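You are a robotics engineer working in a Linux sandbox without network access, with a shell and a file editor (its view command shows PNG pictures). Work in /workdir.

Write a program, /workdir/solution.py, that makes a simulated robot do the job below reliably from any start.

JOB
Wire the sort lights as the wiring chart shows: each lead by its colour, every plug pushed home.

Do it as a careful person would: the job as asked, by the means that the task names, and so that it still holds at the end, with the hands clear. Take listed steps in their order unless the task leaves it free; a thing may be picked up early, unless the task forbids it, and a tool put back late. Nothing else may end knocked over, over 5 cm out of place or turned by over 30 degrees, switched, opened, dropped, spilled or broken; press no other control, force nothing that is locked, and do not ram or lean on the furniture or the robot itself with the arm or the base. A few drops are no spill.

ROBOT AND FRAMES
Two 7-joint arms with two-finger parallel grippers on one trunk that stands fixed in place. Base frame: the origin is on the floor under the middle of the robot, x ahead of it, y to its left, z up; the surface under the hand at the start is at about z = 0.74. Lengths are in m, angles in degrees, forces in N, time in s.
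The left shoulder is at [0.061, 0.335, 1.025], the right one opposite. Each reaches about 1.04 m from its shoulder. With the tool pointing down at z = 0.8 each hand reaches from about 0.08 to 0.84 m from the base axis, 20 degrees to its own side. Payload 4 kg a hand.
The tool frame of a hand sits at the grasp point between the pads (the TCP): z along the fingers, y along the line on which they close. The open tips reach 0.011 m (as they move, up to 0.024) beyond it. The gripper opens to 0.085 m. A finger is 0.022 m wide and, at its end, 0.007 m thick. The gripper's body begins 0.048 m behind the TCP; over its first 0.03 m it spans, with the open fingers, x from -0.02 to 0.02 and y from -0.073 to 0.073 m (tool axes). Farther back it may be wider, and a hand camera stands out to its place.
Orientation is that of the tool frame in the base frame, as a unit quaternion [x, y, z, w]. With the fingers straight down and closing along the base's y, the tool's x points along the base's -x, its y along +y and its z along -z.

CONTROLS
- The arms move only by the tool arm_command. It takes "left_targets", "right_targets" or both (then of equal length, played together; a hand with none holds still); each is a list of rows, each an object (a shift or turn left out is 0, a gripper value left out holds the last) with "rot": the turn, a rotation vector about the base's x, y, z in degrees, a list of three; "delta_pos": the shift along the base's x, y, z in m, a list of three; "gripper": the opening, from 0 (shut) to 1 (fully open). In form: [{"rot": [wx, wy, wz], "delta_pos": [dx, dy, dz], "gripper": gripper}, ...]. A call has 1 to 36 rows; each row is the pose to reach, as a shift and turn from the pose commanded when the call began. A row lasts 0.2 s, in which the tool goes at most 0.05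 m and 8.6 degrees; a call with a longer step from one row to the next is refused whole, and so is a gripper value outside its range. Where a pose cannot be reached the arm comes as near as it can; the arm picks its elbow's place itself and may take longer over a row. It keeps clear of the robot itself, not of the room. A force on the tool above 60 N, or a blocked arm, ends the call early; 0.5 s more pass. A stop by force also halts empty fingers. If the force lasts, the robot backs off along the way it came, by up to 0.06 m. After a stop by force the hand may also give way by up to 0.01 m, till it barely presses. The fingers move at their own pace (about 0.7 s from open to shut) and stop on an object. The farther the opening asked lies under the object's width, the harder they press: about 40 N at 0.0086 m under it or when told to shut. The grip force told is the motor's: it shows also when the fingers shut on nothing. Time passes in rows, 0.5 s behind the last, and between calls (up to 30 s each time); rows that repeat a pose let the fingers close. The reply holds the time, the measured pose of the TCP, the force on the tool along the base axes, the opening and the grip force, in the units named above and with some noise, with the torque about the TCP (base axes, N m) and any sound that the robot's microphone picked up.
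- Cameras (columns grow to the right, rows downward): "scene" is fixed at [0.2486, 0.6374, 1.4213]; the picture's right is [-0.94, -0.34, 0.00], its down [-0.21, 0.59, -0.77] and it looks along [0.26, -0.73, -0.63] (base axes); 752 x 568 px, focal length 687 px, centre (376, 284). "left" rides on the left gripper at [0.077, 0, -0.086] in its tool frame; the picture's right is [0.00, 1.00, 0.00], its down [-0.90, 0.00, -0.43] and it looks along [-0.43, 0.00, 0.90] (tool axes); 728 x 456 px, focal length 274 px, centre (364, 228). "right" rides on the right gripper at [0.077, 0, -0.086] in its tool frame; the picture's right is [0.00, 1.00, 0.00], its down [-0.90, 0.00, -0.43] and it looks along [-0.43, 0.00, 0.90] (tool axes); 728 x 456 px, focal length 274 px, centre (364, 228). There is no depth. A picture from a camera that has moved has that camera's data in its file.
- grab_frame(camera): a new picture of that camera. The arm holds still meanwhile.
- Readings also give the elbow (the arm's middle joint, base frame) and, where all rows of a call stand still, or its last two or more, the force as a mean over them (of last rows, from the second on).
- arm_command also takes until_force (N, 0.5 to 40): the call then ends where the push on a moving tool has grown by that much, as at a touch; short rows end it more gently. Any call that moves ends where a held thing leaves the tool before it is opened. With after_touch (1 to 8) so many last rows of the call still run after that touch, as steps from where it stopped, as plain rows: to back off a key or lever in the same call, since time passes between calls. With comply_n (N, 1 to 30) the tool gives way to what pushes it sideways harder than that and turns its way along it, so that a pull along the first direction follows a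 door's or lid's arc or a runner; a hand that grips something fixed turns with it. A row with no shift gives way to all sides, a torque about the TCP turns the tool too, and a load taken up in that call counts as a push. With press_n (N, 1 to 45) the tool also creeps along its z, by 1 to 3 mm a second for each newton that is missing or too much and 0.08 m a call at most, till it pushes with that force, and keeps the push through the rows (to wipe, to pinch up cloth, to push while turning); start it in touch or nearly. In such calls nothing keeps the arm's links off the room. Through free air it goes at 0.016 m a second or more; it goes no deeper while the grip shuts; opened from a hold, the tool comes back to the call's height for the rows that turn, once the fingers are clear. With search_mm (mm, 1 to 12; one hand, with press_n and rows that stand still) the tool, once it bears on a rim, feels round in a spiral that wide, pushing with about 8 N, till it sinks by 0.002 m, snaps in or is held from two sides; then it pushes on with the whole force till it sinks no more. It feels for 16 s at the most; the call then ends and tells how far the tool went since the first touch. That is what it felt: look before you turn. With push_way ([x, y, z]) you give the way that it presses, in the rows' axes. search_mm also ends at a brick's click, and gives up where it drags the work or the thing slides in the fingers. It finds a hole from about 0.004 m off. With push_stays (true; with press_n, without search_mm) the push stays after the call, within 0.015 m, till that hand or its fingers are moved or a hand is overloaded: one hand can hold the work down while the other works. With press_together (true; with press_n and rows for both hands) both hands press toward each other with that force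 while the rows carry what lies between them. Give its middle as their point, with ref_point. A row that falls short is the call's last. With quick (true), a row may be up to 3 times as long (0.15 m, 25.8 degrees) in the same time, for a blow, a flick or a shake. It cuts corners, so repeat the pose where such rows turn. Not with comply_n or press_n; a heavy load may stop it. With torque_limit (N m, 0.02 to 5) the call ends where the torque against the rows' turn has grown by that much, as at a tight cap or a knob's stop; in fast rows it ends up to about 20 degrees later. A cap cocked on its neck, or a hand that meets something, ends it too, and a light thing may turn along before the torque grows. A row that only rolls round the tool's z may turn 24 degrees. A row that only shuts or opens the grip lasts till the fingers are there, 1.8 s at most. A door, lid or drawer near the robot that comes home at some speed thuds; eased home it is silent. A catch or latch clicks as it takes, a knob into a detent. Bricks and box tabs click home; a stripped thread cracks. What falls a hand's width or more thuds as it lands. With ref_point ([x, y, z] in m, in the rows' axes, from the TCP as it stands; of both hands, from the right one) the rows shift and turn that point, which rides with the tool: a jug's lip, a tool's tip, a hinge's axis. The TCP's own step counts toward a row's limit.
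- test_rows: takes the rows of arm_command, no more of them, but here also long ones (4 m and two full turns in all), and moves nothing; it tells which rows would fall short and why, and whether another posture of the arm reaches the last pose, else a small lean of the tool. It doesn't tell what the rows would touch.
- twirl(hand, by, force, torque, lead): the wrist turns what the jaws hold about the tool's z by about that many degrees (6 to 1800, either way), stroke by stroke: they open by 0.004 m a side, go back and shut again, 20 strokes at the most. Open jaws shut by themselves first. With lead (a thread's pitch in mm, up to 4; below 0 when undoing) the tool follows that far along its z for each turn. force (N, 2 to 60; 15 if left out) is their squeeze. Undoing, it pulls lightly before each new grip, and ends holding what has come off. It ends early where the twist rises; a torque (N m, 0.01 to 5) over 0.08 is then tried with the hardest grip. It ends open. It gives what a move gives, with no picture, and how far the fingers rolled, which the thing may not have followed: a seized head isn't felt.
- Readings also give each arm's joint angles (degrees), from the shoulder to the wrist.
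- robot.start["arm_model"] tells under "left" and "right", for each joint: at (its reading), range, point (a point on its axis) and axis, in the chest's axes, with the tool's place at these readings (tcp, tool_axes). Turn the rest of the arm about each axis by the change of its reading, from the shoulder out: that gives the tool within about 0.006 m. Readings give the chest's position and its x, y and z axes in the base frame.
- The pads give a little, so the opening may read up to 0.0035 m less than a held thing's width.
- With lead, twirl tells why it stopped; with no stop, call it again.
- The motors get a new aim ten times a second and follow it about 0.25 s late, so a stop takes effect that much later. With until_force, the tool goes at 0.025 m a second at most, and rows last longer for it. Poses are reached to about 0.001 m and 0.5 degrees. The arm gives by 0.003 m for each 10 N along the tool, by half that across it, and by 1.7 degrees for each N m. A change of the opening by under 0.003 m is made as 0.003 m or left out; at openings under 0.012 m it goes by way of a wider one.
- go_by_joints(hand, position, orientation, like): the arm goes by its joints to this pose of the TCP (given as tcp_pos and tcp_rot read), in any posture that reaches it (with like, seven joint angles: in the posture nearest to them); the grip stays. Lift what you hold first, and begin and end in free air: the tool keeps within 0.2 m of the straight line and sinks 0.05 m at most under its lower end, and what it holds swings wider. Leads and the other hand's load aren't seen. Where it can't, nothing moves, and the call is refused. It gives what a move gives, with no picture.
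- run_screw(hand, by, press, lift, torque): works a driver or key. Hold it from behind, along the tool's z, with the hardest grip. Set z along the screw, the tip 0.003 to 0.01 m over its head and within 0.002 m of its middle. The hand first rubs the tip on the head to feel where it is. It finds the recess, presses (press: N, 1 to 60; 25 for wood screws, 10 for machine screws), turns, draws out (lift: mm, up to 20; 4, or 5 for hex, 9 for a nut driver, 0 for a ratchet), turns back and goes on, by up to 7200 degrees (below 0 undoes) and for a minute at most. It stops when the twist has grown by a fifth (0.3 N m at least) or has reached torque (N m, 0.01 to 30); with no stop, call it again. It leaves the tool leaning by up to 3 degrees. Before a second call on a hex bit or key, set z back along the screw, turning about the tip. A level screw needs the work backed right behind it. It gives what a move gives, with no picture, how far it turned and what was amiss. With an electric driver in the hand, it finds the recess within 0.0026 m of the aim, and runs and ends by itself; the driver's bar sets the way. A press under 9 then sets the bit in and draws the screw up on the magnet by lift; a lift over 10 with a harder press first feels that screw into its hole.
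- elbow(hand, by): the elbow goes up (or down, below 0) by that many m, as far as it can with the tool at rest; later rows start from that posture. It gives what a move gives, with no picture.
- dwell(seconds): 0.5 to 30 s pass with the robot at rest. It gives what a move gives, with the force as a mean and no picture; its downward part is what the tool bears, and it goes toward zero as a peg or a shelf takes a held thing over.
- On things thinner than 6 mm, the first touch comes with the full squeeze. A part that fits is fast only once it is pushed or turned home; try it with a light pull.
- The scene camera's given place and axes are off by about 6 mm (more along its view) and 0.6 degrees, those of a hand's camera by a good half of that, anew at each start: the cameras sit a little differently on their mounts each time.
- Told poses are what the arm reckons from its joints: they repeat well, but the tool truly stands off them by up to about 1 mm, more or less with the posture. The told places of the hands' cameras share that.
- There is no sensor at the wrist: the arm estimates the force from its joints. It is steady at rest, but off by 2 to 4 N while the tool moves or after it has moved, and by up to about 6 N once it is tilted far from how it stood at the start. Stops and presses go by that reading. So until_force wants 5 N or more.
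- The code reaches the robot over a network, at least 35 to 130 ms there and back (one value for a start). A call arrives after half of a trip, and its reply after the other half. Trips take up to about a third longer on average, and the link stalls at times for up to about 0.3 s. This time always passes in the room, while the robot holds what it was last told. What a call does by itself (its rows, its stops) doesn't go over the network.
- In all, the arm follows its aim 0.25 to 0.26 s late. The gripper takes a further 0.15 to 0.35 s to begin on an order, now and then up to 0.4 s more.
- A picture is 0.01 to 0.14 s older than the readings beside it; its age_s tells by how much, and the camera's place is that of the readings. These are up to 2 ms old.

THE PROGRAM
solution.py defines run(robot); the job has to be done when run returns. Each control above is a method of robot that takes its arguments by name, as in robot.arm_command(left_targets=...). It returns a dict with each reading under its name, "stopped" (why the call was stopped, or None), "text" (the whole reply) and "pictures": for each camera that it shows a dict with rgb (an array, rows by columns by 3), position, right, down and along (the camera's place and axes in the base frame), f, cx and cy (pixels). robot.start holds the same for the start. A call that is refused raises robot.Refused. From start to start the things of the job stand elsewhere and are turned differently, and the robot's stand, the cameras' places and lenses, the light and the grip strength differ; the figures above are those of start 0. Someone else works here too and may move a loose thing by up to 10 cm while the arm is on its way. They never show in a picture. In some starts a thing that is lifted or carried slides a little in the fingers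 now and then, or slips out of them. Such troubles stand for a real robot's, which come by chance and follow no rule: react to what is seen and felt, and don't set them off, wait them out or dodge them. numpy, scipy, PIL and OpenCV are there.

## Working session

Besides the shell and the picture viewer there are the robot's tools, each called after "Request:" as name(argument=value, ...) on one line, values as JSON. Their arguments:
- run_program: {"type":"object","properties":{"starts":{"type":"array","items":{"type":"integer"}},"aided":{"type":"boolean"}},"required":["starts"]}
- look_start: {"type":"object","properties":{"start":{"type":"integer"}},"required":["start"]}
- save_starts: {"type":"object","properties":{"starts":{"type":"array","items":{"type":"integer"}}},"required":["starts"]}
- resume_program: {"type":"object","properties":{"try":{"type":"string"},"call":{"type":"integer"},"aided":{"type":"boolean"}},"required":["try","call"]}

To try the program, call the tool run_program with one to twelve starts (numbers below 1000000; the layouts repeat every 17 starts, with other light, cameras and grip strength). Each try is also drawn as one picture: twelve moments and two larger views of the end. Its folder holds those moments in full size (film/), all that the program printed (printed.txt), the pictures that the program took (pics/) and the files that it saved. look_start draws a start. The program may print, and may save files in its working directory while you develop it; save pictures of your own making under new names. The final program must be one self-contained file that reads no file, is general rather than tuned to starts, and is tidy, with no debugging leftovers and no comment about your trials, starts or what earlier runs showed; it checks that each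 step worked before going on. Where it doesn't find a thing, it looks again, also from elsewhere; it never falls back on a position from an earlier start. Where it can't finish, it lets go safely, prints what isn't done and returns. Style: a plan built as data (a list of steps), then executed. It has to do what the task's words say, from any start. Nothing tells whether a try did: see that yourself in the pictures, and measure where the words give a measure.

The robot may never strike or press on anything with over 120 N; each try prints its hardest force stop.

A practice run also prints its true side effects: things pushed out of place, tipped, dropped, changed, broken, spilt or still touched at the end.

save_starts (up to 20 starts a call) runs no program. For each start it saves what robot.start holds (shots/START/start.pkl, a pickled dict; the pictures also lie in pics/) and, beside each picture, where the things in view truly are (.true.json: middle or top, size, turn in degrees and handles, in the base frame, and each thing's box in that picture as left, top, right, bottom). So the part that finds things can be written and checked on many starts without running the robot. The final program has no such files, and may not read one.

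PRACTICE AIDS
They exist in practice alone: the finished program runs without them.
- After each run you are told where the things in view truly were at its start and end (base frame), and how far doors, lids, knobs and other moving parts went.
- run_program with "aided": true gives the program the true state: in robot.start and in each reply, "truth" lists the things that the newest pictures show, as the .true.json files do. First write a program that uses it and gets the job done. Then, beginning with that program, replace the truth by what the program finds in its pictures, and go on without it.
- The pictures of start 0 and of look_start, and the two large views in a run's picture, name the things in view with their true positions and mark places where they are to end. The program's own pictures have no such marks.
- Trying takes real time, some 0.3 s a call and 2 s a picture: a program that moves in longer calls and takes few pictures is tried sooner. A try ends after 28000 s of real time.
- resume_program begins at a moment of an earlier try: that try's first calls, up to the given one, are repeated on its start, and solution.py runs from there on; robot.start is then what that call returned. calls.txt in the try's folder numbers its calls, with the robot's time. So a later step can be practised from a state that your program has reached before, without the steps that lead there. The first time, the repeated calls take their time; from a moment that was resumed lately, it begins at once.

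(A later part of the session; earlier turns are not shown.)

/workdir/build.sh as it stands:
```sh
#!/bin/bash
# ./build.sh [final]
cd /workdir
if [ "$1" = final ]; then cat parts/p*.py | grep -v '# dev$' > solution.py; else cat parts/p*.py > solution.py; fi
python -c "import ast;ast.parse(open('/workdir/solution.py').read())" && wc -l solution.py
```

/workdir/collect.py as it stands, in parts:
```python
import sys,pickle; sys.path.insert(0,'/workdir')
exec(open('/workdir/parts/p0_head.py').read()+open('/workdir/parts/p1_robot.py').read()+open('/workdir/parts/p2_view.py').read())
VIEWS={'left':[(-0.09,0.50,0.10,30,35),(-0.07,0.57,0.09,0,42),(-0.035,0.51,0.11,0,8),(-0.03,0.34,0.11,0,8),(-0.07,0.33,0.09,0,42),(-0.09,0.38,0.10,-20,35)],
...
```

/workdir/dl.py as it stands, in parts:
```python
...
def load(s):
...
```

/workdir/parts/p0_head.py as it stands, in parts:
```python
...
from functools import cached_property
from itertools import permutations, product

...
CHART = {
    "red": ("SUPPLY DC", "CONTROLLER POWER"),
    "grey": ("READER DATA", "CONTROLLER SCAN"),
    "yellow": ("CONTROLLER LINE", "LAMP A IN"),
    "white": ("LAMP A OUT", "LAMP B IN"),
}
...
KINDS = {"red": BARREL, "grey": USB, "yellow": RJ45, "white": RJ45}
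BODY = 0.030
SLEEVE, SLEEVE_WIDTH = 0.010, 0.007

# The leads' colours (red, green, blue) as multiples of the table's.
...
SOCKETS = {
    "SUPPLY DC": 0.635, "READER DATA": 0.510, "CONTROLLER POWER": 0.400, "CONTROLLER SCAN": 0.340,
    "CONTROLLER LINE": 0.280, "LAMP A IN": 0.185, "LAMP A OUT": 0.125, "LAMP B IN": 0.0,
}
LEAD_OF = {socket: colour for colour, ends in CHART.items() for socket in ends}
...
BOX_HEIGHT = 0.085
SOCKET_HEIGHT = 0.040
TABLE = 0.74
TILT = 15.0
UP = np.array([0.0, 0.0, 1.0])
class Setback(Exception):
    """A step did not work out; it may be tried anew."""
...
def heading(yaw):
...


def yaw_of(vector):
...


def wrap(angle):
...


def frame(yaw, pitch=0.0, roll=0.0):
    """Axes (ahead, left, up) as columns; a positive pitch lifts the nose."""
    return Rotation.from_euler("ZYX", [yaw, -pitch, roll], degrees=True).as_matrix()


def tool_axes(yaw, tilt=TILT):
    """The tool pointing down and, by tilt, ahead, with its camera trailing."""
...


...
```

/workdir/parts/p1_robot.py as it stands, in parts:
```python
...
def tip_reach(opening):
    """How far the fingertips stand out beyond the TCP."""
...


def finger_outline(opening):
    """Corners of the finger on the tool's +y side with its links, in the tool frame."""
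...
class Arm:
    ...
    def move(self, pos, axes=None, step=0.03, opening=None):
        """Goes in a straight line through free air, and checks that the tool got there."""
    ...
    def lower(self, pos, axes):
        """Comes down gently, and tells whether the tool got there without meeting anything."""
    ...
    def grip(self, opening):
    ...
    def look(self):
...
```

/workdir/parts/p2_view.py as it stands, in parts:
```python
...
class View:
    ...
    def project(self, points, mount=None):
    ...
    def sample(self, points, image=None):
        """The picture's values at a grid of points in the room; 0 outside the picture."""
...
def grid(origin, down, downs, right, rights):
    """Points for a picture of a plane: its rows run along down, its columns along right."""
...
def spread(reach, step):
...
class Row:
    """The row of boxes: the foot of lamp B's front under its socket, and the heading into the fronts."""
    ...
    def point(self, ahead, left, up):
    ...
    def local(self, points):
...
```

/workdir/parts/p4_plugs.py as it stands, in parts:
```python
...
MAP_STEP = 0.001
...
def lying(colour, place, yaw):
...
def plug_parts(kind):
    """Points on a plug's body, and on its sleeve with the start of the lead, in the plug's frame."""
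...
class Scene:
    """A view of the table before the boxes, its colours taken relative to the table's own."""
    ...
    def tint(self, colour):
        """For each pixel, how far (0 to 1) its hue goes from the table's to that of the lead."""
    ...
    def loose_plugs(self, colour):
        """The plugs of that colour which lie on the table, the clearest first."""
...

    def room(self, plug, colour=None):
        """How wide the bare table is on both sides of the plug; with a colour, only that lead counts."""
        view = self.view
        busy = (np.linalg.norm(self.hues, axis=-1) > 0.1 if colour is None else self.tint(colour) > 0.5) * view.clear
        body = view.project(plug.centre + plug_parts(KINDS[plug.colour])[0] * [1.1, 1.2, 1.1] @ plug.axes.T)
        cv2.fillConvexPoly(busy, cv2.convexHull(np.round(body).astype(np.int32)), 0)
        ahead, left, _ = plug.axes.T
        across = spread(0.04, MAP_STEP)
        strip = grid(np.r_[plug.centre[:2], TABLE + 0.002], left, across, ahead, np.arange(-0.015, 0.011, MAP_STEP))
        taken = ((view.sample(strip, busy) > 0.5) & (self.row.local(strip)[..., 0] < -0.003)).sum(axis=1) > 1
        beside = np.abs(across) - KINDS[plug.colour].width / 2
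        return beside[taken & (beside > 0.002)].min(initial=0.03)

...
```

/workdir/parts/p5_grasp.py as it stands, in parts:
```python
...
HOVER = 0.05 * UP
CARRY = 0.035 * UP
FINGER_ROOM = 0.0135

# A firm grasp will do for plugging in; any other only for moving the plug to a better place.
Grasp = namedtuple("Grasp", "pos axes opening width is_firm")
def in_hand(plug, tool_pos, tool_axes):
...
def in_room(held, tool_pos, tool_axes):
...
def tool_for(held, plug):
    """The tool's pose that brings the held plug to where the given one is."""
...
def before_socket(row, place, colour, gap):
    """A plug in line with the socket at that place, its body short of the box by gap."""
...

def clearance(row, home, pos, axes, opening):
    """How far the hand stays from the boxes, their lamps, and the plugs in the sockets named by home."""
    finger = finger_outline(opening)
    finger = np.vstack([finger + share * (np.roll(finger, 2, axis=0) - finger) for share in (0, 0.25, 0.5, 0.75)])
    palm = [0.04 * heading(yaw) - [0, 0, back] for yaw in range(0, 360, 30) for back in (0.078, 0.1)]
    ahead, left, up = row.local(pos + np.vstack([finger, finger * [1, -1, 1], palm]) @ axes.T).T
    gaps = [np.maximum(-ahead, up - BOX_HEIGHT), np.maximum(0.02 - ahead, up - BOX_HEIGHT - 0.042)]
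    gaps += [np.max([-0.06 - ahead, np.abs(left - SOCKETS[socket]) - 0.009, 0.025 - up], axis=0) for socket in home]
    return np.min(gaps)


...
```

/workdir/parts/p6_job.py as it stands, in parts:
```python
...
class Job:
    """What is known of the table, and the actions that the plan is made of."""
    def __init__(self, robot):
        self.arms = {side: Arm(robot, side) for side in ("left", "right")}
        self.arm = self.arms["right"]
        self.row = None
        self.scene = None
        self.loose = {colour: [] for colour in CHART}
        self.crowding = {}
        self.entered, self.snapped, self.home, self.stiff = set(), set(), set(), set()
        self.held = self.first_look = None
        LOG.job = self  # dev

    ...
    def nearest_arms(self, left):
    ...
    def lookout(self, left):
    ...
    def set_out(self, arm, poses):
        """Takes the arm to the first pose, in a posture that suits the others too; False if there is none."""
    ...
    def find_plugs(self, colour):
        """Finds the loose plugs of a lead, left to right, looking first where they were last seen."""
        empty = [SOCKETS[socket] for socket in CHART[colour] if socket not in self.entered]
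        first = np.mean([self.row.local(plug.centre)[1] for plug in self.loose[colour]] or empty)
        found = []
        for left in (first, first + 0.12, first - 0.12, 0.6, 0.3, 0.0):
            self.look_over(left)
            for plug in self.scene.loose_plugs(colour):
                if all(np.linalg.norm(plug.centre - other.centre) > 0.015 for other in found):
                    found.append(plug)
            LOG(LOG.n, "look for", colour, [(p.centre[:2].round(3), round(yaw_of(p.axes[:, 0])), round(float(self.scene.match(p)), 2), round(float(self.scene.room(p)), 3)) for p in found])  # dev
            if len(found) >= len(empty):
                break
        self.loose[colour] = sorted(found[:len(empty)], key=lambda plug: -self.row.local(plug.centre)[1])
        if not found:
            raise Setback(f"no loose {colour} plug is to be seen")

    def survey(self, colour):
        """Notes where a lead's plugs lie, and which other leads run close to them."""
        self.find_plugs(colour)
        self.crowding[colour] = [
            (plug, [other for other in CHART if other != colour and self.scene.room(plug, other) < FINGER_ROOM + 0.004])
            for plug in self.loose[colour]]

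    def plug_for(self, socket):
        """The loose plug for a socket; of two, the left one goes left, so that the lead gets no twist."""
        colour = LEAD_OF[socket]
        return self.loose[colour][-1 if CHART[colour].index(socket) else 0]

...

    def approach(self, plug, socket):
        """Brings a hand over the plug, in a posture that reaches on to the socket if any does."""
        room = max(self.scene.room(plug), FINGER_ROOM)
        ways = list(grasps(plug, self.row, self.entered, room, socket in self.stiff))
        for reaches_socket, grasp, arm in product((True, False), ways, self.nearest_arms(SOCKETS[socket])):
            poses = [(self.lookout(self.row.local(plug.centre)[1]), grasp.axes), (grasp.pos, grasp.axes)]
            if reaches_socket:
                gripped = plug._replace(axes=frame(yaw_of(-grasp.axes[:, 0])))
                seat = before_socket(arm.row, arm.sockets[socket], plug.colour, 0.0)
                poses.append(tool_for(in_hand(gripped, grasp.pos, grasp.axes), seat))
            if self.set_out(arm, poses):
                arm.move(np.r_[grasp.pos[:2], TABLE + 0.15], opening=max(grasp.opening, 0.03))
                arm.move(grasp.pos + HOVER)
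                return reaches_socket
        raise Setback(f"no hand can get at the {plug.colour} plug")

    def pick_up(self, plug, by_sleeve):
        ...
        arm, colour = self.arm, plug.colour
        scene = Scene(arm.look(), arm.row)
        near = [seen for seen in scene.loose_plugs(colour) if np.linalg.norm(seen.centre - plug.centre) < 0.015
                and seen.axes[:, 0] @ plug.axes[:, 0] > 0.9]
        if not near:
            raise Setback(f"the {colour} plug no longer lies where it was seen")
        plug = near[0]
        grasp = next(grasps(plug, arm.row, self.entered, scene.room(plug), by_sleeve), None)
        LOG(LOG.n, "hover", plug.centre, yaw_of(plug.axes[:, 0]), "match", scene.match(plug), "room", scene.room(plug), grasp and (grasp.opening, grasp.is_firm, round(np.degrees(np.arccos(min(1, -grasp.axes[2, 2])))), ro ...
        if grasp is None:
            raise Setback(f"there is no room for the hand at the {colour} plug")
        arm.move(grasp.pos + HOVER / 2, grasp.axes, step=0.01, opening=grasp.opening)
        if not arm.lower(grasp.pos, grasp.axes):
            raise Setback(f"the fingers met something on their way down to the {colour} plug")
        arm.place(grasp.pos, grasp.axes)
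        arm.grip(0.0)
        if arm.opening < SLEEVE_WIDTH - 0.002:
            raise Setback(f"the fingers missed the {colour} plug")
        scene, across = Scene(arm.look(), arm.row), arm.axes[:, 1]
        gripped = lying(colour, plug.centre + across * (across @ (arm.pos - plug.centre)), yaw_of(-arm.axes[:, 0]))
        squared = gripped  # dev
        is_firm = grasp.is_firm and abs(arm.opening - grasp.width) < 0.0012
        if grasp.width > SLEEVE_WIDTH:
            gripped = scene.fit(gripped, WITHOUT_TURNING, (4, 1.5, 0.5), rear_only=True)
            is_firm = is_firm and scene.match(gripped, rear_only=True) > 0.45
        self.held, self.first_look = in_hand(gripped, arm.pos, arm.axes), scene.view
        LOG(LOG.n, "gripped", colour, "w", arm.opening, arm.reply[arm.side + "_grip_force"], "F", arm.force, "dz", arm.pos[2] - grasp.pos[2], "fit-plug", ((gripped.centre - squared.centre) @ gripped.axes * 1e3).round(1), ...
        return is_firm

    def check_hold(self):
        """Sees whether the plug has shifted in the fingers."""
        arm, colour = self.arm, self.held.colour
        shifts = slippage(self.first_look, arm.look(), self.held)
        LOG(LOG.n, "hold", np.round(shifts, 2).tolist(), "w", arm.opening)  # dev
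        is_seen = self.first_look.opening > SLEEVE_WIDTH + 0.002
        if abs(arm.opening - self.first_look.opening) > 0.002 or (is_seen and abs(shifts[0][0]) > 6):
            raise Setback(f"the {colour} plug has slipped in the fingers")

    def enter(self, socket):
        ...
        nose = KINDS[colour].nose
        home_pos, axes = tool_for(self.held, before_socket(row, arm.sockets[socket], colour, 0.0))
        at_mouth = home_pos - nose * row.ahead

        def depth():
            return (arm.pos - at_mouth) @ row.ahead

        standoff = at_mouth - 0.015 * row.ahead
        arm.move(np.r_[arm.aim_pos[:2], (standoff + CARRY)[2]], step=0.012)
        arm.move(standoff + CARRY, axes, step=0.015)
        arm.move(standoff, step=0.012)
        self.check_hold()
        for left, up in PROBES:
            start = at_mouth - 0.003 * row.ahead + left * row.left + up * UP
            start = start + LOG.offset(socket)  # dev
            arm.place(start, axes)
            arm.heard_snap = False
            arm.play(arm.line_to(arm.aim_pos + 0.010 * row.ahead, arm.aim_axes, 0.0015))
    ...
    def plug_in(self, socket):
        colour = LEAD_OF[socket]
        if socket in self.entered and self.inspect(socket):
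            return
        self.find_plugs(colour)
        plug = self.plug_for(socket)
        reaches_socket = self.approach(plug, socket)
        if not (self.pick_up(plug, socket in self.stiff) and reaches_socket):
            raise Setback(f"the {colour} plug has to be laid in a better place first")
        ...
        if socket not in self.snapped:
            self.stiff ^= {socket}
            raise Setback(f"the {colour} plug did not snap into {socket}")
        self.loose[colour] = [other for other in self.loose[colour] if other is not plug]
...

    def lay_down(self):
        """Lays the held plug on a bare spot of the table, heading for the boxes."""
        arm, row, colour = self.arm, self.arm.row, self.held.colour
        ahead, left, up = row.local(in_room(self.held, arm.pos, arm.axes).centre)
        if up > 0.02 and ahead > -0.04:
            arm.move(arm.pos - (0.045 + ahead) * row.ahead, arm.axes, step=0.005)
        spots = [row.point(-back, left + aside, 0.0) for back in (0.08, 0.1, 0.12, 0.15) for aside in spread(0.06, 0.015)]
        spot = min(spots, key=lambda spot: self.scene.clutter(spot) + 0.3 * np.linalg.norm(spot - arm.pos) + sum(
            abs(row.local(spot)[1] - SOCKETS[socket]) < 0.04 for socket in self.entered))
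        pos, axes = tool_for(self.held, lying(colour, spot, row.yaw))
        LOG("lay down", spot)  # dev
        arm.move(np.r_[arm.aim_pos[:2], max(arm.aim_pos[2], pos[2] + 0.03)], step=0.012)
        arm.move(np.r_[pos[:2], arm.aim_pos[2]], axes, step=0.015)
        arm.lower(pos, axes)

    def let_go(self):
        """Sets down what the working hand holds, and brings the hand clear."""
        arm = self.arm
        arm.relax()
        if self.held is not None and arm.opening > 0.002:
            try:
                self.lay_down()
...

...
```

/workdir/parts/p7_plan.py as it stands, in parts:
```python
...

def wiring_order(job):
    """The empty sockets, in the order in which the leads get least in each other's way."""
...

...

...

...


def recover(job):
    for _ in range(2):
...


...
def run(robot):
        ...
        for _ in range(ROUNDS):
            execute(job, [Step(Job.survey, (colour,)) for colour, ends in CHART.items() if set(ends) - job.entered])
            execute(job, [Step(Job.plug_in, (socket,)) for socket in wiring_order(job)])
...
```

View /workdir/v/a.png

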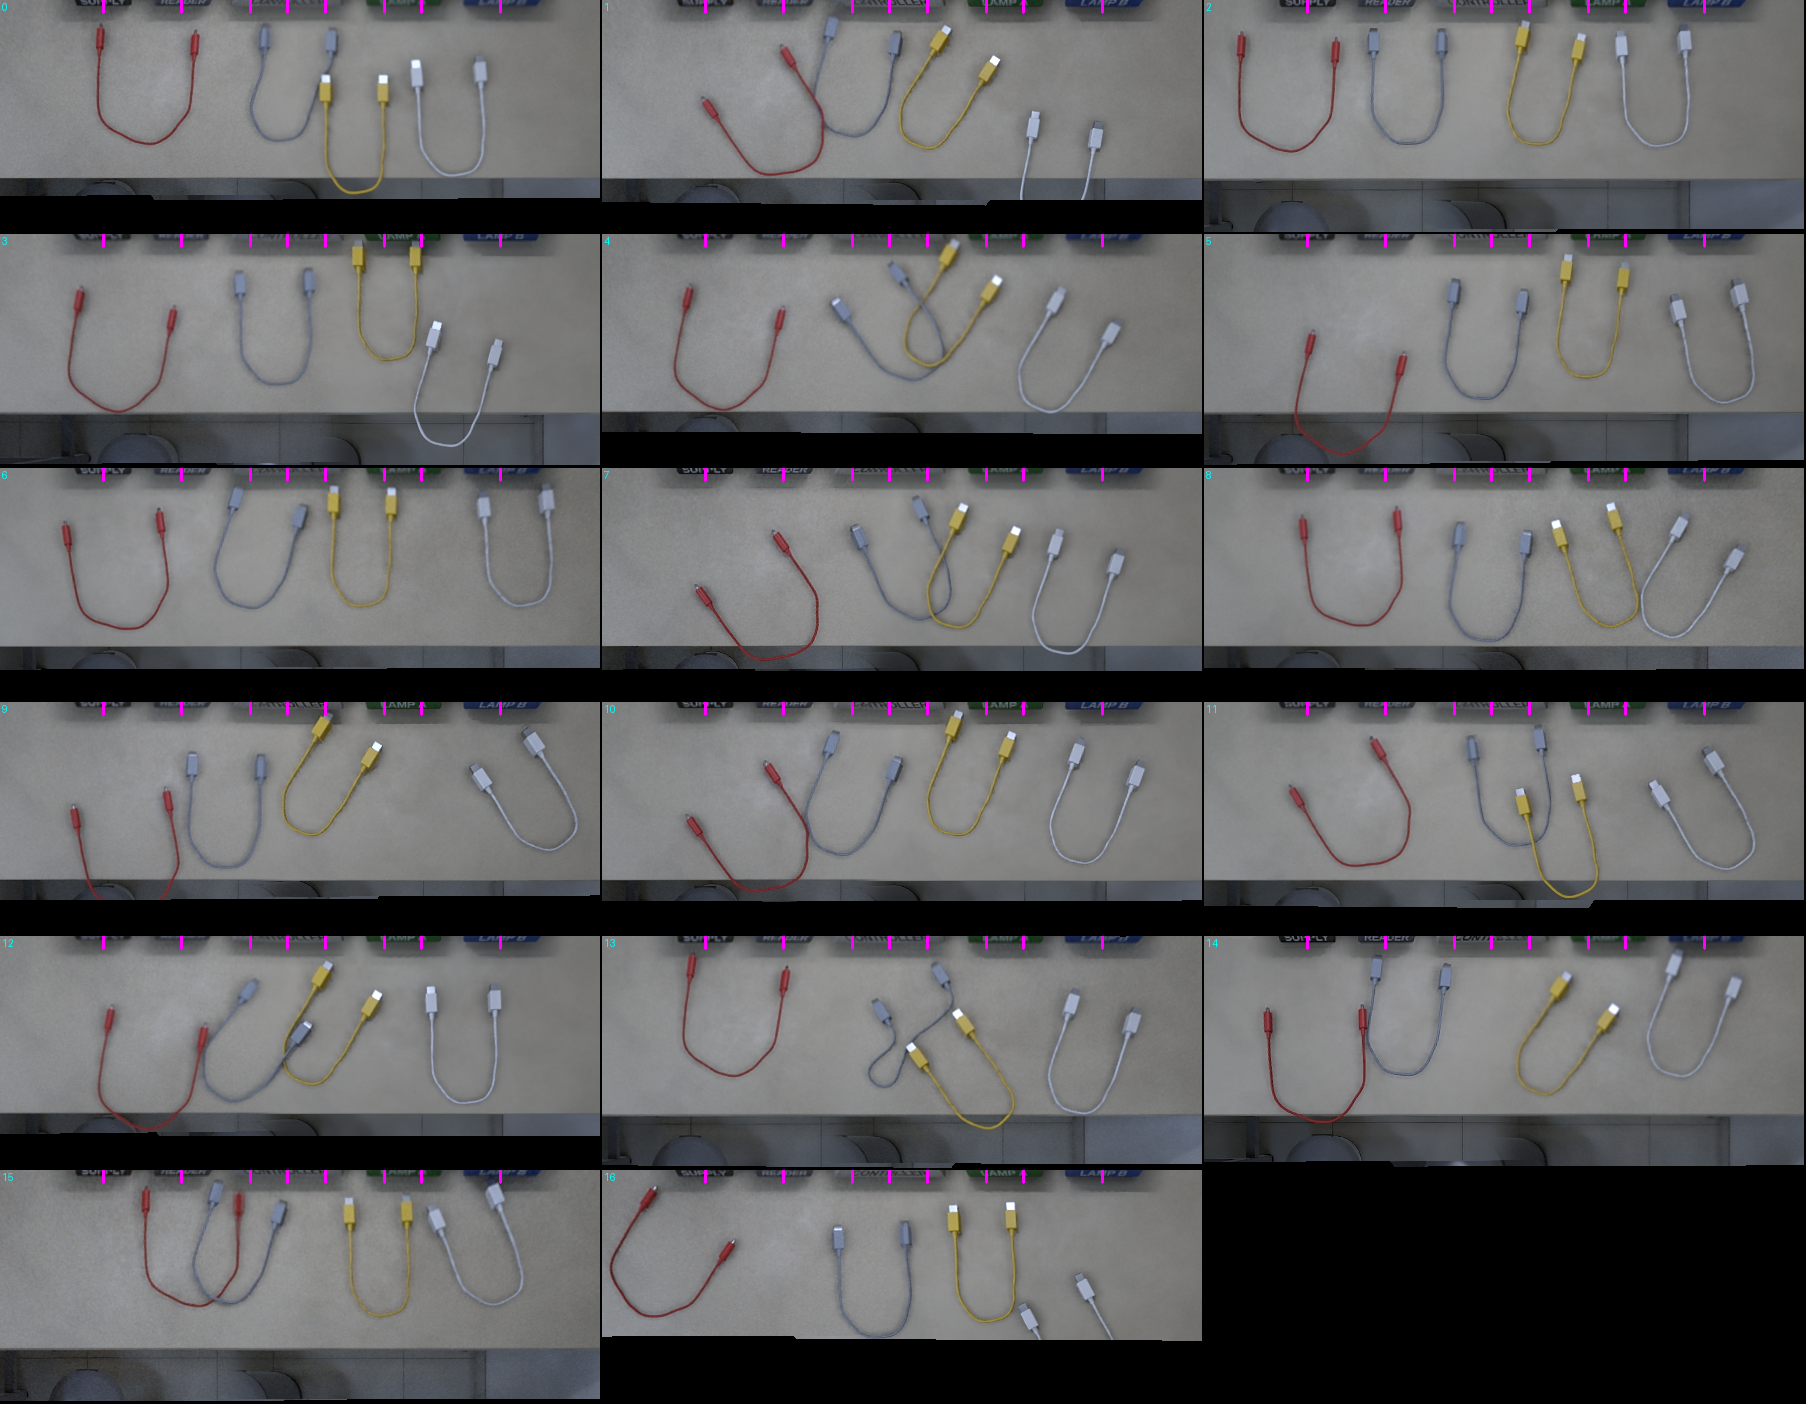

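```bash
cd /workdir && cp -r parts v/parts_016 && python - <<'E'
p='parts/p0_head.py'; s=open(p).read()
s=s.replace("SLEEVE, SLEEVE_WIDTH = 0.010, 0.007\n","SLEEVE, SLEEVE_WIDTH, LEAD_WIDTH = 0.010, 0.007, 0.004\n")
s=s.replace('''def frame(yaw''','''def ramp(value, span):
    return np.clip(value / span, 0.0, 1.0)


def frame(yaw''')
open(p,'w').write(s)

p='parts/p4_plugs.py'; s=open(p).read()
a=s.index("    def room(self, plug, colour=None):")
s=s[:a]+'''    def course(self, plug):
        """Follows the lead from the plug backwards: places on it, each with the lead's heading there."""
        yaw = yaw_of(plug.axes[:, 0])
        place = np.r_[plug.centre[:2], TABLE + LEAD_WIDTH] - (BODY / 2 + SLEEVE) * heading(yaw)
        for _ in range(9):
            yaws = yaw + spread(25, 2.5)
            rays = place - np.multiply.outer(np.arange(0.004, 0.016, 0.002), [heading(each) for each in yaws])
            tints = self.view.sample(rays, self.tint(plug.colour) * self.view.clear).mean(axis=0)
            if tints.max() < 0.35:
                return
            yaw = np.average(yaws, weights=(tints / tints.max()) ** 8)
            place = place - 0.01 * heading(yaw)
            yield place, yaw

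    def room(self, plug, colour=None, stretch=None):
        """How wide the bare table is on both sides of the plug's body, or of a stretch (place, yaw) of its lead.

        With a colour, only that lead counts.
        """
        view = self.view
        busy = (np.linalg.norm(self.hues, axis=-1) > 0.1 if colour is None else self.tint(colour) > 0.5) * view.clear
        body = view.project(plug.centre + plug_parts(KINDS[plug.colour])[0] * [1.1, 1.2, 1.1] @ plug.axes.T)
        cv2.fillConvexPoly(busy, cv2.convexHull(np.round(body).astype(np.int32)), 0)
        place, yaw = stretch or (plug.centre - 0.0025 * plug.axes[:, 0], yaw_of(plug.axes[:, 0]))
        across = spread(0.04, MAP_STEP)
        strip = grid(np.r_[place[:2], TABLE + 0.002], heading(yaw + 90), across, heading(yaw), spread(0.012, MAP_STEP))
        taken = ((view.sample(strip, busy) > 0.5) & (self.row.local(strip)[..., 0] < -0.003)).sum(axis=1) > 1
        beside = np.abs(across) - (SLEEVE_WIDTH if stretch else KINDS[plug.colour].width) / 2
        return beside[taken & (beside > 0.003)].min(initial=0.03)

    def lies_under(self, plugs, other):
        """Whether the lead between these two plugs is cut off from sight where another one crosses it."""
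        columns, rows = np.round(self.view.project(np.array([plug.centre for plug in plugs]))).astype(int).T

        def joins_plugs(mask):
            labels = ndimage.label(mask, np.ones((3, 3)))[0]
            first, second = labels[rows.clip(0, len(mask) - 1), columns.clip(0, mask.shape[1] - 1)]
            return first == second != 0

        own = self.tint(plugs[0].colour) > 0.35
        return not joins_plugs(own) and joins_plugs(own | ndimage.binary_dilation(self.tint(other) > 0.35, iterations=2))

    def clutter(self, place, colour):
        """The share of the table round a place that is not seen to be bare, that lead apart."""
        patch = grid(place, self.row.ahead, spread(0.035, 0.002), self.row.left, spread(0.03, 0.002))
        bare = ((np.linalg.norm(self.hues, axis=-1) < 0.1) | (self.tint(colour) > 0.2)) * self.view.clear
        return 1.0 - self.view.sample(patch, bare).mean()
'''
open(p,'w').write(s)

p='parts/p5_grasp.py'; s=open(p).read()
a=s.index("def clearance(")
s=s[:a]+'''def clearance(row, filled, pos, axes, opening):
    """How far the hand, coming from above, stays from the boxes, their lamps and the plugs in the filled sockets."""
    finger = finger_outline(opening)
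    finger = np.vstack([finger + share * (np.roll(finger, 2, axis=0) - finger) for share in (0, 0.25, 0.5, 0.75)])
    palm = [0.04 * heading(yaw) - [0, 0, back] for yaw in range(0, 360, 30) for back in (0.078, 0.1)]
    camera = list(product((0.06, 0.11), (-0.025, 0.025), (-0.075, -0.12)))
    ahead, left, up = row.local(pos + np.vstack([finger, finger * [1, -1, 1], palm, camera]) @ axes.T).T
    gaps = [np.maximum(-ahead, up - BOX_HEIGHT), np.maximum(0.02 - ahead, up - BOX_HEIGHT - 0.042)]
    gaps += [np.max([-BODY - SLEEVE - 0.003 - ahead, np.abs(left - SOCKETS[socket]) - 0.009, up - 0.047], axis=0)
             for socket in filled]
    return np.min(gaps)


def upright_pose(tips, yaw):
    return tips + tip_reach(SLEEVE_WIDTH) * UP, tool_axes(yaw, 0)


def sleeve_pose(plug, tips_below):
    """The pose that has the fingers upright on the sleeve, their front edges just behind the body."""
    ahead = plug.axes[:, 0]
    return upright_pose(plug.centre - (BODY / 2 + 0.0125) * ahead - tips_below * UP, yaw_of(ahead))


def body_grasps(plug, scene):
    width, yaw, room = KINDS[plug.colour].width, yaw_of(plug.axes[:, 0]), scene.room(plug)
    for tilt, skew in ((TILT, 0), (25, 0), (TILT, 12), (25, 12), (25, 25), (35, 25), (35, 40)):
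        # Where another lead runs close by, the fingers stand steeper and close above it.
        tilt, rise = (tilt, 0.0012) if room >= FINGER_ROOM else (tilt - 10, 0.005)
        axes = tool_axes(yaw - skew * np.sign(wrap(yaw - scene.row.yaw)), tilt)
        tip = np.r_[plug.centre[:2], TABLE + rise + 0.011 * np.sin(np.radians(tilt))] - 0.0025 * plug.axes[:, 0]
        opening = width + 2 * np.clip(room - 0.011, 0.003, 0.007) + 0.03 * np.sin(np.radians(skew))
        yield Grasp(tip - tip_reach(width) * axes[:, 2], axes, opening, width, room >= FINGER_ROOM and skew < 20)


def tail_grasps(plug, scene):
    """Grasps on the sleeve, where the fingers cannot slide in a push, and farther back on the lead."""
    pos, axes = sleeve_pose(plug, KINDS[plug.colour].height / 2 - 0.001)
    if scene.room(plug, stretch=(pos, yaw_of(plug.axes[:, 0]))) >= FINGER_ROOM:
        yield Grasp(pos, axes, 0.018, SLEEVE_WIDTH, True)
    for place, yaw in list(scene.course(plug))[1:]:
        if scene.room(plug, stretch=(place, yaw)) >= FINGER_ROOM:
            yield Grasp(*upright_pose(np.r_[place[:2], TABLE + 0.0003], yaw), 0.018, LEAD_WIDTH, False)


def grasps(plug, scene, filled, tail_first):
    """Ways to take a lying plug that keep the hand clear of everything else, the best first."""
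    body, tail = list(body_grasps(plug, scene)), list(tail_grasps(plug, scene))
    ways = [grasp for grasp in (tail + body if tail_first else body + tail)
            if clearance(scene.row, filled, grasp.pos, grasp.axes, grasp.opening) > 0.004]
    return sorted(ways, key=lambda grasp: not grasp.is_firm)


def hover_over(plug, row, filled, axes):
    """The tool's place, with these axes, for a close look at a lying plug."""
    pos = plug.centre - 0.0025 * plug.axes[:, 0] - 0.022 * axes[:, 2] + HOVER
    while clearance(row, filled, pos, axes, HOVER_OPENING) < 0.006:
        pos = pos + 0.005 * UP
    return pos
'''
s=s.replace("FINGER_ROOM = 0.0135\n","HOVER_OPENING = 0.035\nFINGER_ROOM = 0.0135\n")
open(p,'w').write(s)

p='parts/p6_job.py'; s=open(p).read()
s=s.replace('''        self.crowding = {}
        self.entered, self.snapped, self.home, self.stiff = set(), set(), set(), set()
''','''        self.leads_above = {colour: [] for colour in CHART}
        self.leads_beside = {socket: [] for socket in SOCKETS}
        self.attempts = {socket: 0 for socket in SOCKETS}
        self.entered, self.snapped, self.home = set(), set(), set()
''')
a=s.index("    def survey(self, colour):"); b=s.index("    def plug_for(")
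s=s[:a]+'''    def survey(self, colour):
        """Notes where a lead's plugs lie, and which other leads lie on it or run close by its plugs."""
        self.find_plugs(colour)
        plugs, others = self.loose[colour], [other for other in CHART if other != colour]
        self.leads_above[colour] = [other for other in others if len(plugs) == 2 and self.scene.lies_under(plugs, other)]
        for socket in CHART[colour]:
            self.leads_beside[socket] = [other for other in others
                                         if self.scene.room(self.plug_for(socket), other) < FINGER_ROOM + 0.004]

'''+s[b:]
a=s.index("    def approach(self, plug, socket):"); b=s.index("        LOG(LOG.n, \"hover\"")
s=s[:a]+'''    def approach(self, plug, socket, tail_first):
        """Brings a hand over the plug, in a posture that reaches on to the socket if any does."""
        ways = grasps(plug, self.scene, self.entered, tail_first)
        for reaches_socket, grasp, arm in product((True, False), ways, self.nearest_arms(SOCKETS[socket])):
            poses = [(self.lookout(self.row.local(plug.centre)[1]), grasp.axes), (grasp.pos, grasp.axes)]
            if reaches_socket:
                gripped = plug._replace(axes=frame(yaw_of(-grasp.axes[:, 0])))
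                seat = before_socket(arm.row, arm.sockets[socket], plug.colour, 0.0 if grasp.is_firm else 0.05)
                poses.append(tool_for(in_hand(gripped, grasp.pos, grasp.axes), seat))
            if self.set_out(arm, poses):
                pos = hover_over(plug, arm.row, self.entered, grasp.axes)
                arm.move(np.r_[pos[:2], TABLE + 0.16], opening=HOVER_OPENING)
                arm.move(pos)
                return reaches_socket
        raise Setback(f"no hand can get at the {plug.colour} plug")

    def pick_up(self, plug, tail_first):
        """Takes a close look at the plug, grips it, and notes how it sits; tells whether the grasp is firm."""
        arm, colour = self.arm, plug.colour
        scene = Scene(arm.look(), arm.row)
        near = [seen for seen in scene.loose_plugs(colour) if np.linalg.norm(seen.centre - plug.centre) < 0.015
                and seen.axes[:, 0] @ plug.axes[:, 0] > 0.9]
        if not near:
            raise Setback(f"the {colour} plug no longer lies where it was seen")
        plug = near[0]
        grasp = next(iter(grasps(plug, scene, self.entered, tail_first)), None)
'''+s[b:]
s=s.replace('''grasp and (grasp.opening, grasp.is_firm,''','''grasp and (grasp.width, round(grasp.opening, 3), grasp.is_firm,''')
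s=s.replace('''        arm.move(grasp.pos + HOVER / 2, grasp.axes, step=0.01, opening=grasp.opening)
        if not arm.lower(grasp.pos, grasp.axes):
            raise Setback(f"the fingers met something on their way down to the {colour} plug")
        arm.place(grasp.pos, grasp.axes)
        arm.grip(0.0)
        if arm.opening < SLEEVE_WIDTH - 0.002:
''','''        arm.move(np.r_[grasp.pos[:2], arm.aim_pos[2]], grasp.axes, step=0.01, opening=grasp.opening)
        if not arm.lower(grasp.pos, grasp.axes):
            raise Setback(f"the fingers met something on their way down to the {colour} plug")
        if grasp.is_firm:
            arm.place(grasp.pos, grasp.axes)
        arm.grip(0.0)
        if arm.opening < LEAD_WIDTH / 2:
''')
s=s.replace('''        self.held, self.first_look = in_hand(gripped, arm.pos, arm.axes), scene.view
''','''        self.held = in_hand(plug if grasp.width == LEAD_WIDTH else gripped, arm.pos, arm.axes)
        self.first_look = scene.view
''')
s=s.replace('''    def check_hold(self):''','''    def lift(self, height):
        """Raises the held plug to that height, after drawing it out of a socket or from under another plug."""
        arm, row = self.arm, self.arm.row
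        ahead, left, up = row.local(in_room(self.held, arm.pos, arm.axes).centre)
        if up > 0.02 and ahead > -0.04:
            arm.move(arm.pos - (0.045 + ahead) * row.ahead, arm.axes, step=0.005)
        elif up < 0.02 and ahead > -0.07 and any(abs(left - SOCKETS[socket]) < 0.03 for socket in self.entered):
            arm.move(arm.aim_pos + 0.008 * UP, step=0.008)
            arm.move(arm.aim_pos - (0.075 + ahead) * row.ahead, step=0.008)
        arm.move(np.r_[arm.aim_pos[:2], TABLE + height - (arm.aim_axes @ self.held.centre)[2]], step=0.012)

    def check_hold(self):''')
s=s.replace('''        arm.move(np.r_[arm.aim_pos[:2], (standoff + CARRY)[2]], step=0.012)
''','''        self.lift(SOCKET_HEIGHT + CARRY[2])
''')
s=s.replace('''        plug = self.plug_for(socket)
        reaches_socket = self.approach(plug, socket)
        if not (self.pick_up(plug, socket in self.stiff) and reaches_socket):''','''        plug, tail_first = self.plug_for(socket), self.attempts[socket] % 2 == 1
        self.attempts[socket] += 1
        reaches_socket = self.approach(plug, socket, tail_first)
        if not (self.pick_up(plug, tail_first) and reaches_socket):''')
s=s.replace("            self.stiff ^= {socket}\n","")
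a=s.index("    def lay_down(self):"); b=s.index("    def let_go(self):")
s=s[:a]+'''    def lay_down(self):
        """Lays the held plug on a bare spot of the table, well before the boxes and heading for them."""
        arm, row, colour = self.arm, self.arm.row, self.held.colour
        centre = in_room(self.held, arm.pos, arm.axes).centre
        _, left, up = row.local(centre)

        def drawback(spot):
            ahead, across, _ = row.local(spot)
            under_leads = sum(ramp(0.05 - abs(across - SOCKETS[socket]), 0.03) for socket in self.entered)
            return (3 * self.scene.clutter(spot, colour) + np.linalg.norm(spot - centre) + 0.1 * under_leads
                    + 0.05 * ramp(0.13 + ahead, 0.04))

        spot = min((row.point(-back, left + aside, 0.0) for back in np.arange(0.09, 0.18, 0.02)
                    for aside in spread(0.06, 0.015)), key=drawback)
        pos, axes = tool_for(self.held, lying(colour, spot, row.yaw))
        LOG("lay down", spot, self.scene.clutter(spot, colour))  # dev
        self.lift(SOCKET_HEIGHT + (0.02 if up > 0.02 else 0.0))
        arm.move(np.r_[pos[:2], arm.aim_pos[2]], axes, step=0.015)
        arm.lower(pos + 0.001 * UP, axes)

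'''+s[b:]
open(p,'w').write(s)

p='parts/p7_plan.py'; s=open(p).read()
a=s.index("def wiring_order(job):"); b=s.index("def recover(job):")
s=s[:a]+'''def hindrance(job, first, later):
    """How much harder the wiring gets if the one socket is wired before the other."""
    if not job.loose[LEAD_OF[later]]:
        return 0.0
    ahead, left, _ = job.row.local(job.plug_for(later).centre)
    aside = abs(left - SOCKETS[first])
    behind_plug = ramp(0.075 - aside, 0.02) * ramp(0.075 + ahead, 0.02)
    under_lead = ramp(0.045 - aside, 0.02) * ramp(0.17 + ahead, 0.04)
    near_boxes = ramp(0.06 + ahead, 0.03)
    is_dragged = LEAD_OF[later] in job.leads_above[LEAD_OF[first]]
    is_in_the_way = LEAD_OF[later] in job.leads_beside[first]
    return 1.5 * behind_plug + under_lead + 0.2 * near_boxes + is_dragged + 0.5 * is_in_the_way


def wiring_order(job):
    """The sockets still to be wired, in the order in which plugs and leads get least in each other's way."""
    sockets = [socket for socket in SOCKETS if socket not in job.home]
    hindrances = {pair: hindrance(job, *pair) for pair in permutations(sockets, 2)}

    def trouble(order):
        detours = sum(0.15 * (LEAD_OF[one] != LEAD_OF[other]) + 0.1 * abs(SOCKETS[one] - SOCKETS[other])
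                      for one, other in zip(order, order[1:]))
        return detours + sum(hindrances[pair] for pair in combinations(order, 2))

    order = min(permutations(sockets), key=trouble)  # dev
    LOG("order", [socket.split()[-1] if socket != "LAMP B IN" else "BIN" for socket in order], trouble(order), "above", {k: v for k, v in job.leads_above.items() if v}, "beside", {k: v for k, v in job.leads_beside.items() if v}, "left", {(a[-4:], b[-4:]): round(float(hindrances[a, b]), 1) for a, b in combinations(order, 2) if hindrances[a, b] > 0.25})  # dev
    return min(permutations(sockets), key=trouble)


'''+s[b:]
open(p,'w').write(s)
p='parts/p0_head.py'; s=open(p).read()
s=s.replace("from itertools import permutations, product","from itertools import combinations, permutations, product")
open(p,'w').write(s)
E
./build.sh; cat > t12.py <<'E'
from dl import *
import types
LOG.out=sys.stdout
for s in map(int,sys.argv[1:]):
    data,mounts=load(s); cal=pickle.load(open(f'v/cal{s}.pkl','rb'))
    for k in mounts: mounts[k][:]=cal[k][0]
    over=[d for d in data if d['tag']=='over']
    job=Job.__new__(Job); job.row=Row(*cal['left'][1:3]); job.entered=set(); job.home=set()
    job.loose={c:[] for c in CHART}; job.leads_above={c:[] for c in CHART}; job.leads_beside={k:[] for k in SOCKETS}
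    def look_over(self,left):
        d=min(over,key=lambda d:abs(self.row.local(d['pos'])[1]-left)); self.scene=Scene(d['view'],Row(*cal[d['side']][1:3]))
    job.look_over=types.MethodType(look_over,job)
    LOG.out=open('/dev/null','w')
    for c in CHART: job.survey(c)
    LOG.out=sys.stdout; print(s,end=''); wiring_order(job)
E
python t12.py $(seq 0 16) | tr -d "'" | sed 's/   0.0 order//'
```

```text
1283 solution.py
0 [DATA, SCAN, DC, POWER, OUT, BIN, IN, LINE] 2.5001 above {} beside {CONTROLLER LINE: [grey, white]} left {(DATA, OWER): 1.8}
1 [DC, POWER, DATA, SCAN, LINE, IN, OUT, BIN] 3.0219 above {grey: [red]} beside {} left {(OWER, DATA): 2.2}
2 [BIN, OUT, LINE, IN, SCAN, DATA, POWER, DC] 0.6589 above {} beside {} left {}
3 [SCAN, LINE, IN, OUT, BIN, DATA, POWER, DC] 2.297 above {} beside {} left {(DATA, OWER): 1.0}
4 [BIN, OUT, LINE, IN, SCAN, DATA, POWER, DC] 3.6763 above {grey: [yellow], yellow: [white]} beside {} left {(LINE, SCAN): 1.6, (DATA, OWER): 1.0}
5 [DATA, SCAN, LINE, IN, OUT, BIN, POWER, DC] 0.6314 above {} beside {} left {}
6 [DATA, SCAN, LINE, IN, OUT, BIN, POWER, DC] 1.8096 above {} beside {} left {(DATA, OWER): 0.5}
7 [IN, SCAN, LINE, DATA, DC, POWER, OUT, BIN] 2.8816 above {grey: [yellow]} beside {} left {(SCAN, LINE): 1.0, (DATA, OWER): 1.0}
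8 [DC, POWER, DATA, SCAN, LINE, IN, OUT, BIN] 1.5355 above {} beside {} left {(OWER, DATA): 1.0}
9 [LINE, IN, OUT, BIN, SCAN, DATA, POWER, DC] 1.0678 above {red: [grey]} beside {} left {(DATA, OWER): 0.5}
10 [LINE, IN, SCAN, DATA, DC, POWER, OUT, BIN] 1.5839 above {} beside {} left {(DATA, OWER): 1.0}
11 [IN, POWER, DC, DATA, SCAN, LINE, OUT, BIN] 4.332 above {grey: [yellow]} beside {} left {(OWER, DATA): 1.4, (DATA, LINE): 1.0, (SCAN, LINE): 1.0}
12 [BIN, OUT, DATA, LINE, SCAN, IN, POWER, DC] 3.0045 above {yellow: [grey, white]} beside {CONTROLLER POWER: [grey, white], CONTROLLER SCAN: [yellow]} left {(DATA, OWER): 0.3, (LINE, SCAN): 1.3, (SCAN, A IN): 0.5}
13 [DC, POWER, DATA, SCAN, LINE, IN, OUT, BIN] 0.6364 above {} beside {} left {}
14 [DATA, SCAN, LINE, IN, OUT, BIN, POWER, DC] 1.5739 above {} beside {CONTROLLER POWER: [grey, white]} left {(DATA, OWER): 0.4}
15 [BIN, DATA, SCAN, LINE, IN, OUT, DC, POWER] 3.5883 above {red: [grey, white]} beside {} left {(DATA, Y DC): 1.4}
16 [DATA, POWER, DC, SCAN, LINE, IN, OUT, BIN] 1.0053 above {} beside {} left {}
```

```bash
cd /workdir && python - <<'E'
p='parts/p4_plugs.py'; s=open(p).read()
s=s.replace('''    def room(self, plug, colour=None, stretch=None):
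        """How wide the bare table is on both sides of the plug's body, or of a stretch (place, yaw) of its lead.

        With a colour, only that lead counts.
        """
        view = self.view
        busy = (np.linalg.norm(self.hues, axis=-1) > 0.1 if colour is None else self.tint(colour) > 0.5) * view.clear
''','''    def lead_from(self, plug, bridge=False):
        """The pixels of the plug's lead, as far as it is seen unbroken or is joined up by the bridging pixels."""
        labels = ndimage.label((self.tint(plug.colour) > 0.35) | bridge, np.ones((3, 3)))[0].astype(np.float32)
        label = cv2.remap(labels, np.float32([[self.view.project(plug.centre)]]), None, cv2.INTER_NEAREST)
        return (labels == label) & (labels > 0)

    def lies_under(self, plugs, other):
        """Whether the lead between two plugs is cut off from sight where the lead of the other plug crosses it."""
        bridge = ndimage.binary_dilation(self.lead_from(other), iterations=2)
        directly, bridged = ((self.lead_from(plugs[0], pixels) & self.lead_from(plugs[-1], pixels)).any()
                             for pixels in (False, bridge))
        return bridged and not directly

    def room(self, plug, other=None, stretch=None):
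        """How wide the bare table is on both sides of the plug's body, or of a stretch (place, yaw) of its lead.

        With another plug given, only that one's lead counts.
        """
        view = self.view
        busy = (self.lead_from(other) if other else np.linalg.norm(self.hues, axis=-1) > 0.1) * view.clear
''')
a=s.index("    def lies_under(self, plugs, other):\n        \"\"\"Whether the lead between these two"); b=s.index("    def clutter(")
s=s[:a]+s[b:]
open(p,'w').write(s)

p='parts/p6_job.py'; s=open(p).read()
s=s.replace('''        self.leads_above = {colour: [] for colour in CHART}
        self.leads_beside = {socket: [] for socket in SOCKETS}
''','')
s=s.replace('''        self.scene = None
''','''        self.scene, self.scenes = None, {}
''')
a=s.index("    def survey(self, colour):"); b=s.index("    def plug_for(")
s=s[:a]+s[b:]
s=s.replace('''        if not found:
            raise Setback(f"no loose''','''        self.scenes[colour] = self.scene
        if not found:
            raise Setback(f"no loose''')
open(p,'w').write(s)

p='parts/p7_plan.py'; s=open(p).read()
s=s.replace("Job.survey","Job.find_plugs")
a=s.index("def hindrance("); b=s.index("def wiring_order(")
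s=s[:a]+'''def hindrance(job, first, later):
    """How much harder the wiring gets if the one socket is wired before the other."""
    colour = LEAD_OF[first]
    if not (job.loose[colour] and job.loose[LEAD_OF[later]]):
        return 0.0
    scene, other = job.scenes[colour], job.plug_for(later)
    ahead, left, _ = job.row.local(other.centre)
    aside = abs(left - SOCKETS[first])
    behind_plug = ramp(0.075 - aside, 0.02) * ramp(0.075 + ahead, 0.02)
    under_lead = ramp(0.045 - aside, 0.02) * ramp(0.17 + ahead, 0.04)
    near_boxes = ramp(0.06 + ahead, 0.03)
    is_dragged = other.colour != colour and scene.lies_under(job.loose[colour], other)
    is_in_the_way = other.colour != colour and scene.room(job.plug_for(first), other) < FINGER_ROOM + 0.004
    if is_dragged or is_in_the_way: LOG("  rel", first, later, is_dragged, is_in_the_way)  # dev
    return 1.5 * behind_plug + under_lead + 0.2 * near_boxes + 1.5 * is_dragged + 0.5 * is_in_the_way


'''+s[b:]
s=s.replace(''' "above", {k: v for k, v in job.leads_above.items() if v}, "beside", {k: v for k, v in job.leads_beside.items() if v},''','')
open(p,'w').write(s)
s=open('t12.py').read()
s=s.replace("job.survey(c)","job.find_plugs(c)").replace("job.home=set()","job.home=set(); job.scenes={}")
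open('t12.py','w').write(s)
E
./build.sh; time python t12.py $(seq 0 16) | tr -d "'" | sed 's/   0.0 order//; s/CONTROLLER //g; s/READER //g; s/SUPPLY //g; s/   0.0   rel//; s/ True False/ drag;/; s/ False True/ way;/; s/ True True/ both;/' | awk '/;$/{printf "%s",$0;next}{print}'
```

```text
1277 solution.py
0 LINE DATA way; LINE SCAN way; [DATA, SCAN, DC, POWER, LINE, IN, OUT, BIN] 2.4721 left {(DATA, OWER): 1.8}
1 DATA DC drag; DATA POWER drag; SCAN DC drag; SCAN POWER drag; [DC, POWER, DATA, SCAN, LINE, IN, OUT, BIN] 3.0219 left {(OWER, DATA): 2.2}
2 [BIN, OUT, LINE, IN, SCAN, DATA, POWER, DC] 0.6589 left {}
3 [SCAN, LINE, IN, OUT, BIN, DATA, POWER, DC] 2.297 left {(DATA, OWER): 1.0}
4 DATA LAMP A IN drag; SCAN LAMP A IN drag; [LINE, IN, SCAN, DATA, DC, POWER, OUT, BIN] 3.2176 left {(LINE, SCAN): 1.6, (DATA, OWER): 1.0}
5 [DATA, SCAN, LINE, IN, OUT, BIN, POWER, DC] 0.6314 left {}
6 [DATA, SCAN, LINE, IN, OUT, BIN, POWER, DC] 1.8096 left {(DATA, OWER): 0.5}
7 DATA LINE drag; DATA LAMP A IN drag; SCAN LINE drag; SCAN LAMP A IN drag; [IN, SCAN, LINE, DATA, DC, POWER, OUT, BIN] 3.3816 left {(SCAN, LINE): 1.5, (DATA, OWER): 1.0}
8 [DC, POWER, DATA, SCAN, LINE, IN, OUT, BIN] 1.5355 left {(OWER, DATA): 1.0}
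9 [LINE, IN, OUT, BIN, SCAN, POWER, DC, DATA] 0.704 left {}
10 [LINE, IN, SCAN, DATA, DC, POWER, OUT, BIN] 1.5839 left {(DATA, OWER): 1.0}
11 DATA LINE drag; DATA LAMP A IN drag; SCAN LINE drag; SCAN LAMP A IN drag; [IN, LINE, POWER, DC, DATA, SCAN, OUT, BIN] 4.7464 left {(LINE, SCAN): 2.6, (OWER, DATA): 1.4}
12 POWER DATA way; POWER SCAN way; SCAN LINE way; LINE DATA drag; LINE SCAN drag; LAMP A IN DATA drag; LAMP A IN SCAN drag; [DATA, SCAN, LINE, IN, OUT, BIN, POWER, DC] 2.6389 left {(DATA, OWER): 0.3, (SCAN, LINE): 1.8}
13 [DC, POWER, DATA, SCAN, LINE, IN, OUT, BIN] 0.6364 left {}
14 POWER DATA way; POWER SCAN way; [DATA, SCAN, LINE, IN, OUT, BIN, POWER, DC] 1.5739 left {(DATA, OWER): 0.4}
15 DC DATA drag; DC SCAN drag; POWER DATA drag; POWER SCAN drag; [BIN, DATA, SCAN, DC, POWER, LINE, IN, OUT] 2.9365 left {(DATA, Y DC): 1.4}
16 [DATA, POWER, DC, SCAN, LINE, IN, OUT, BIN] 1.0053 left {}
real	2m5.294s
user	2m4.603s
sys	0m0.830s
```

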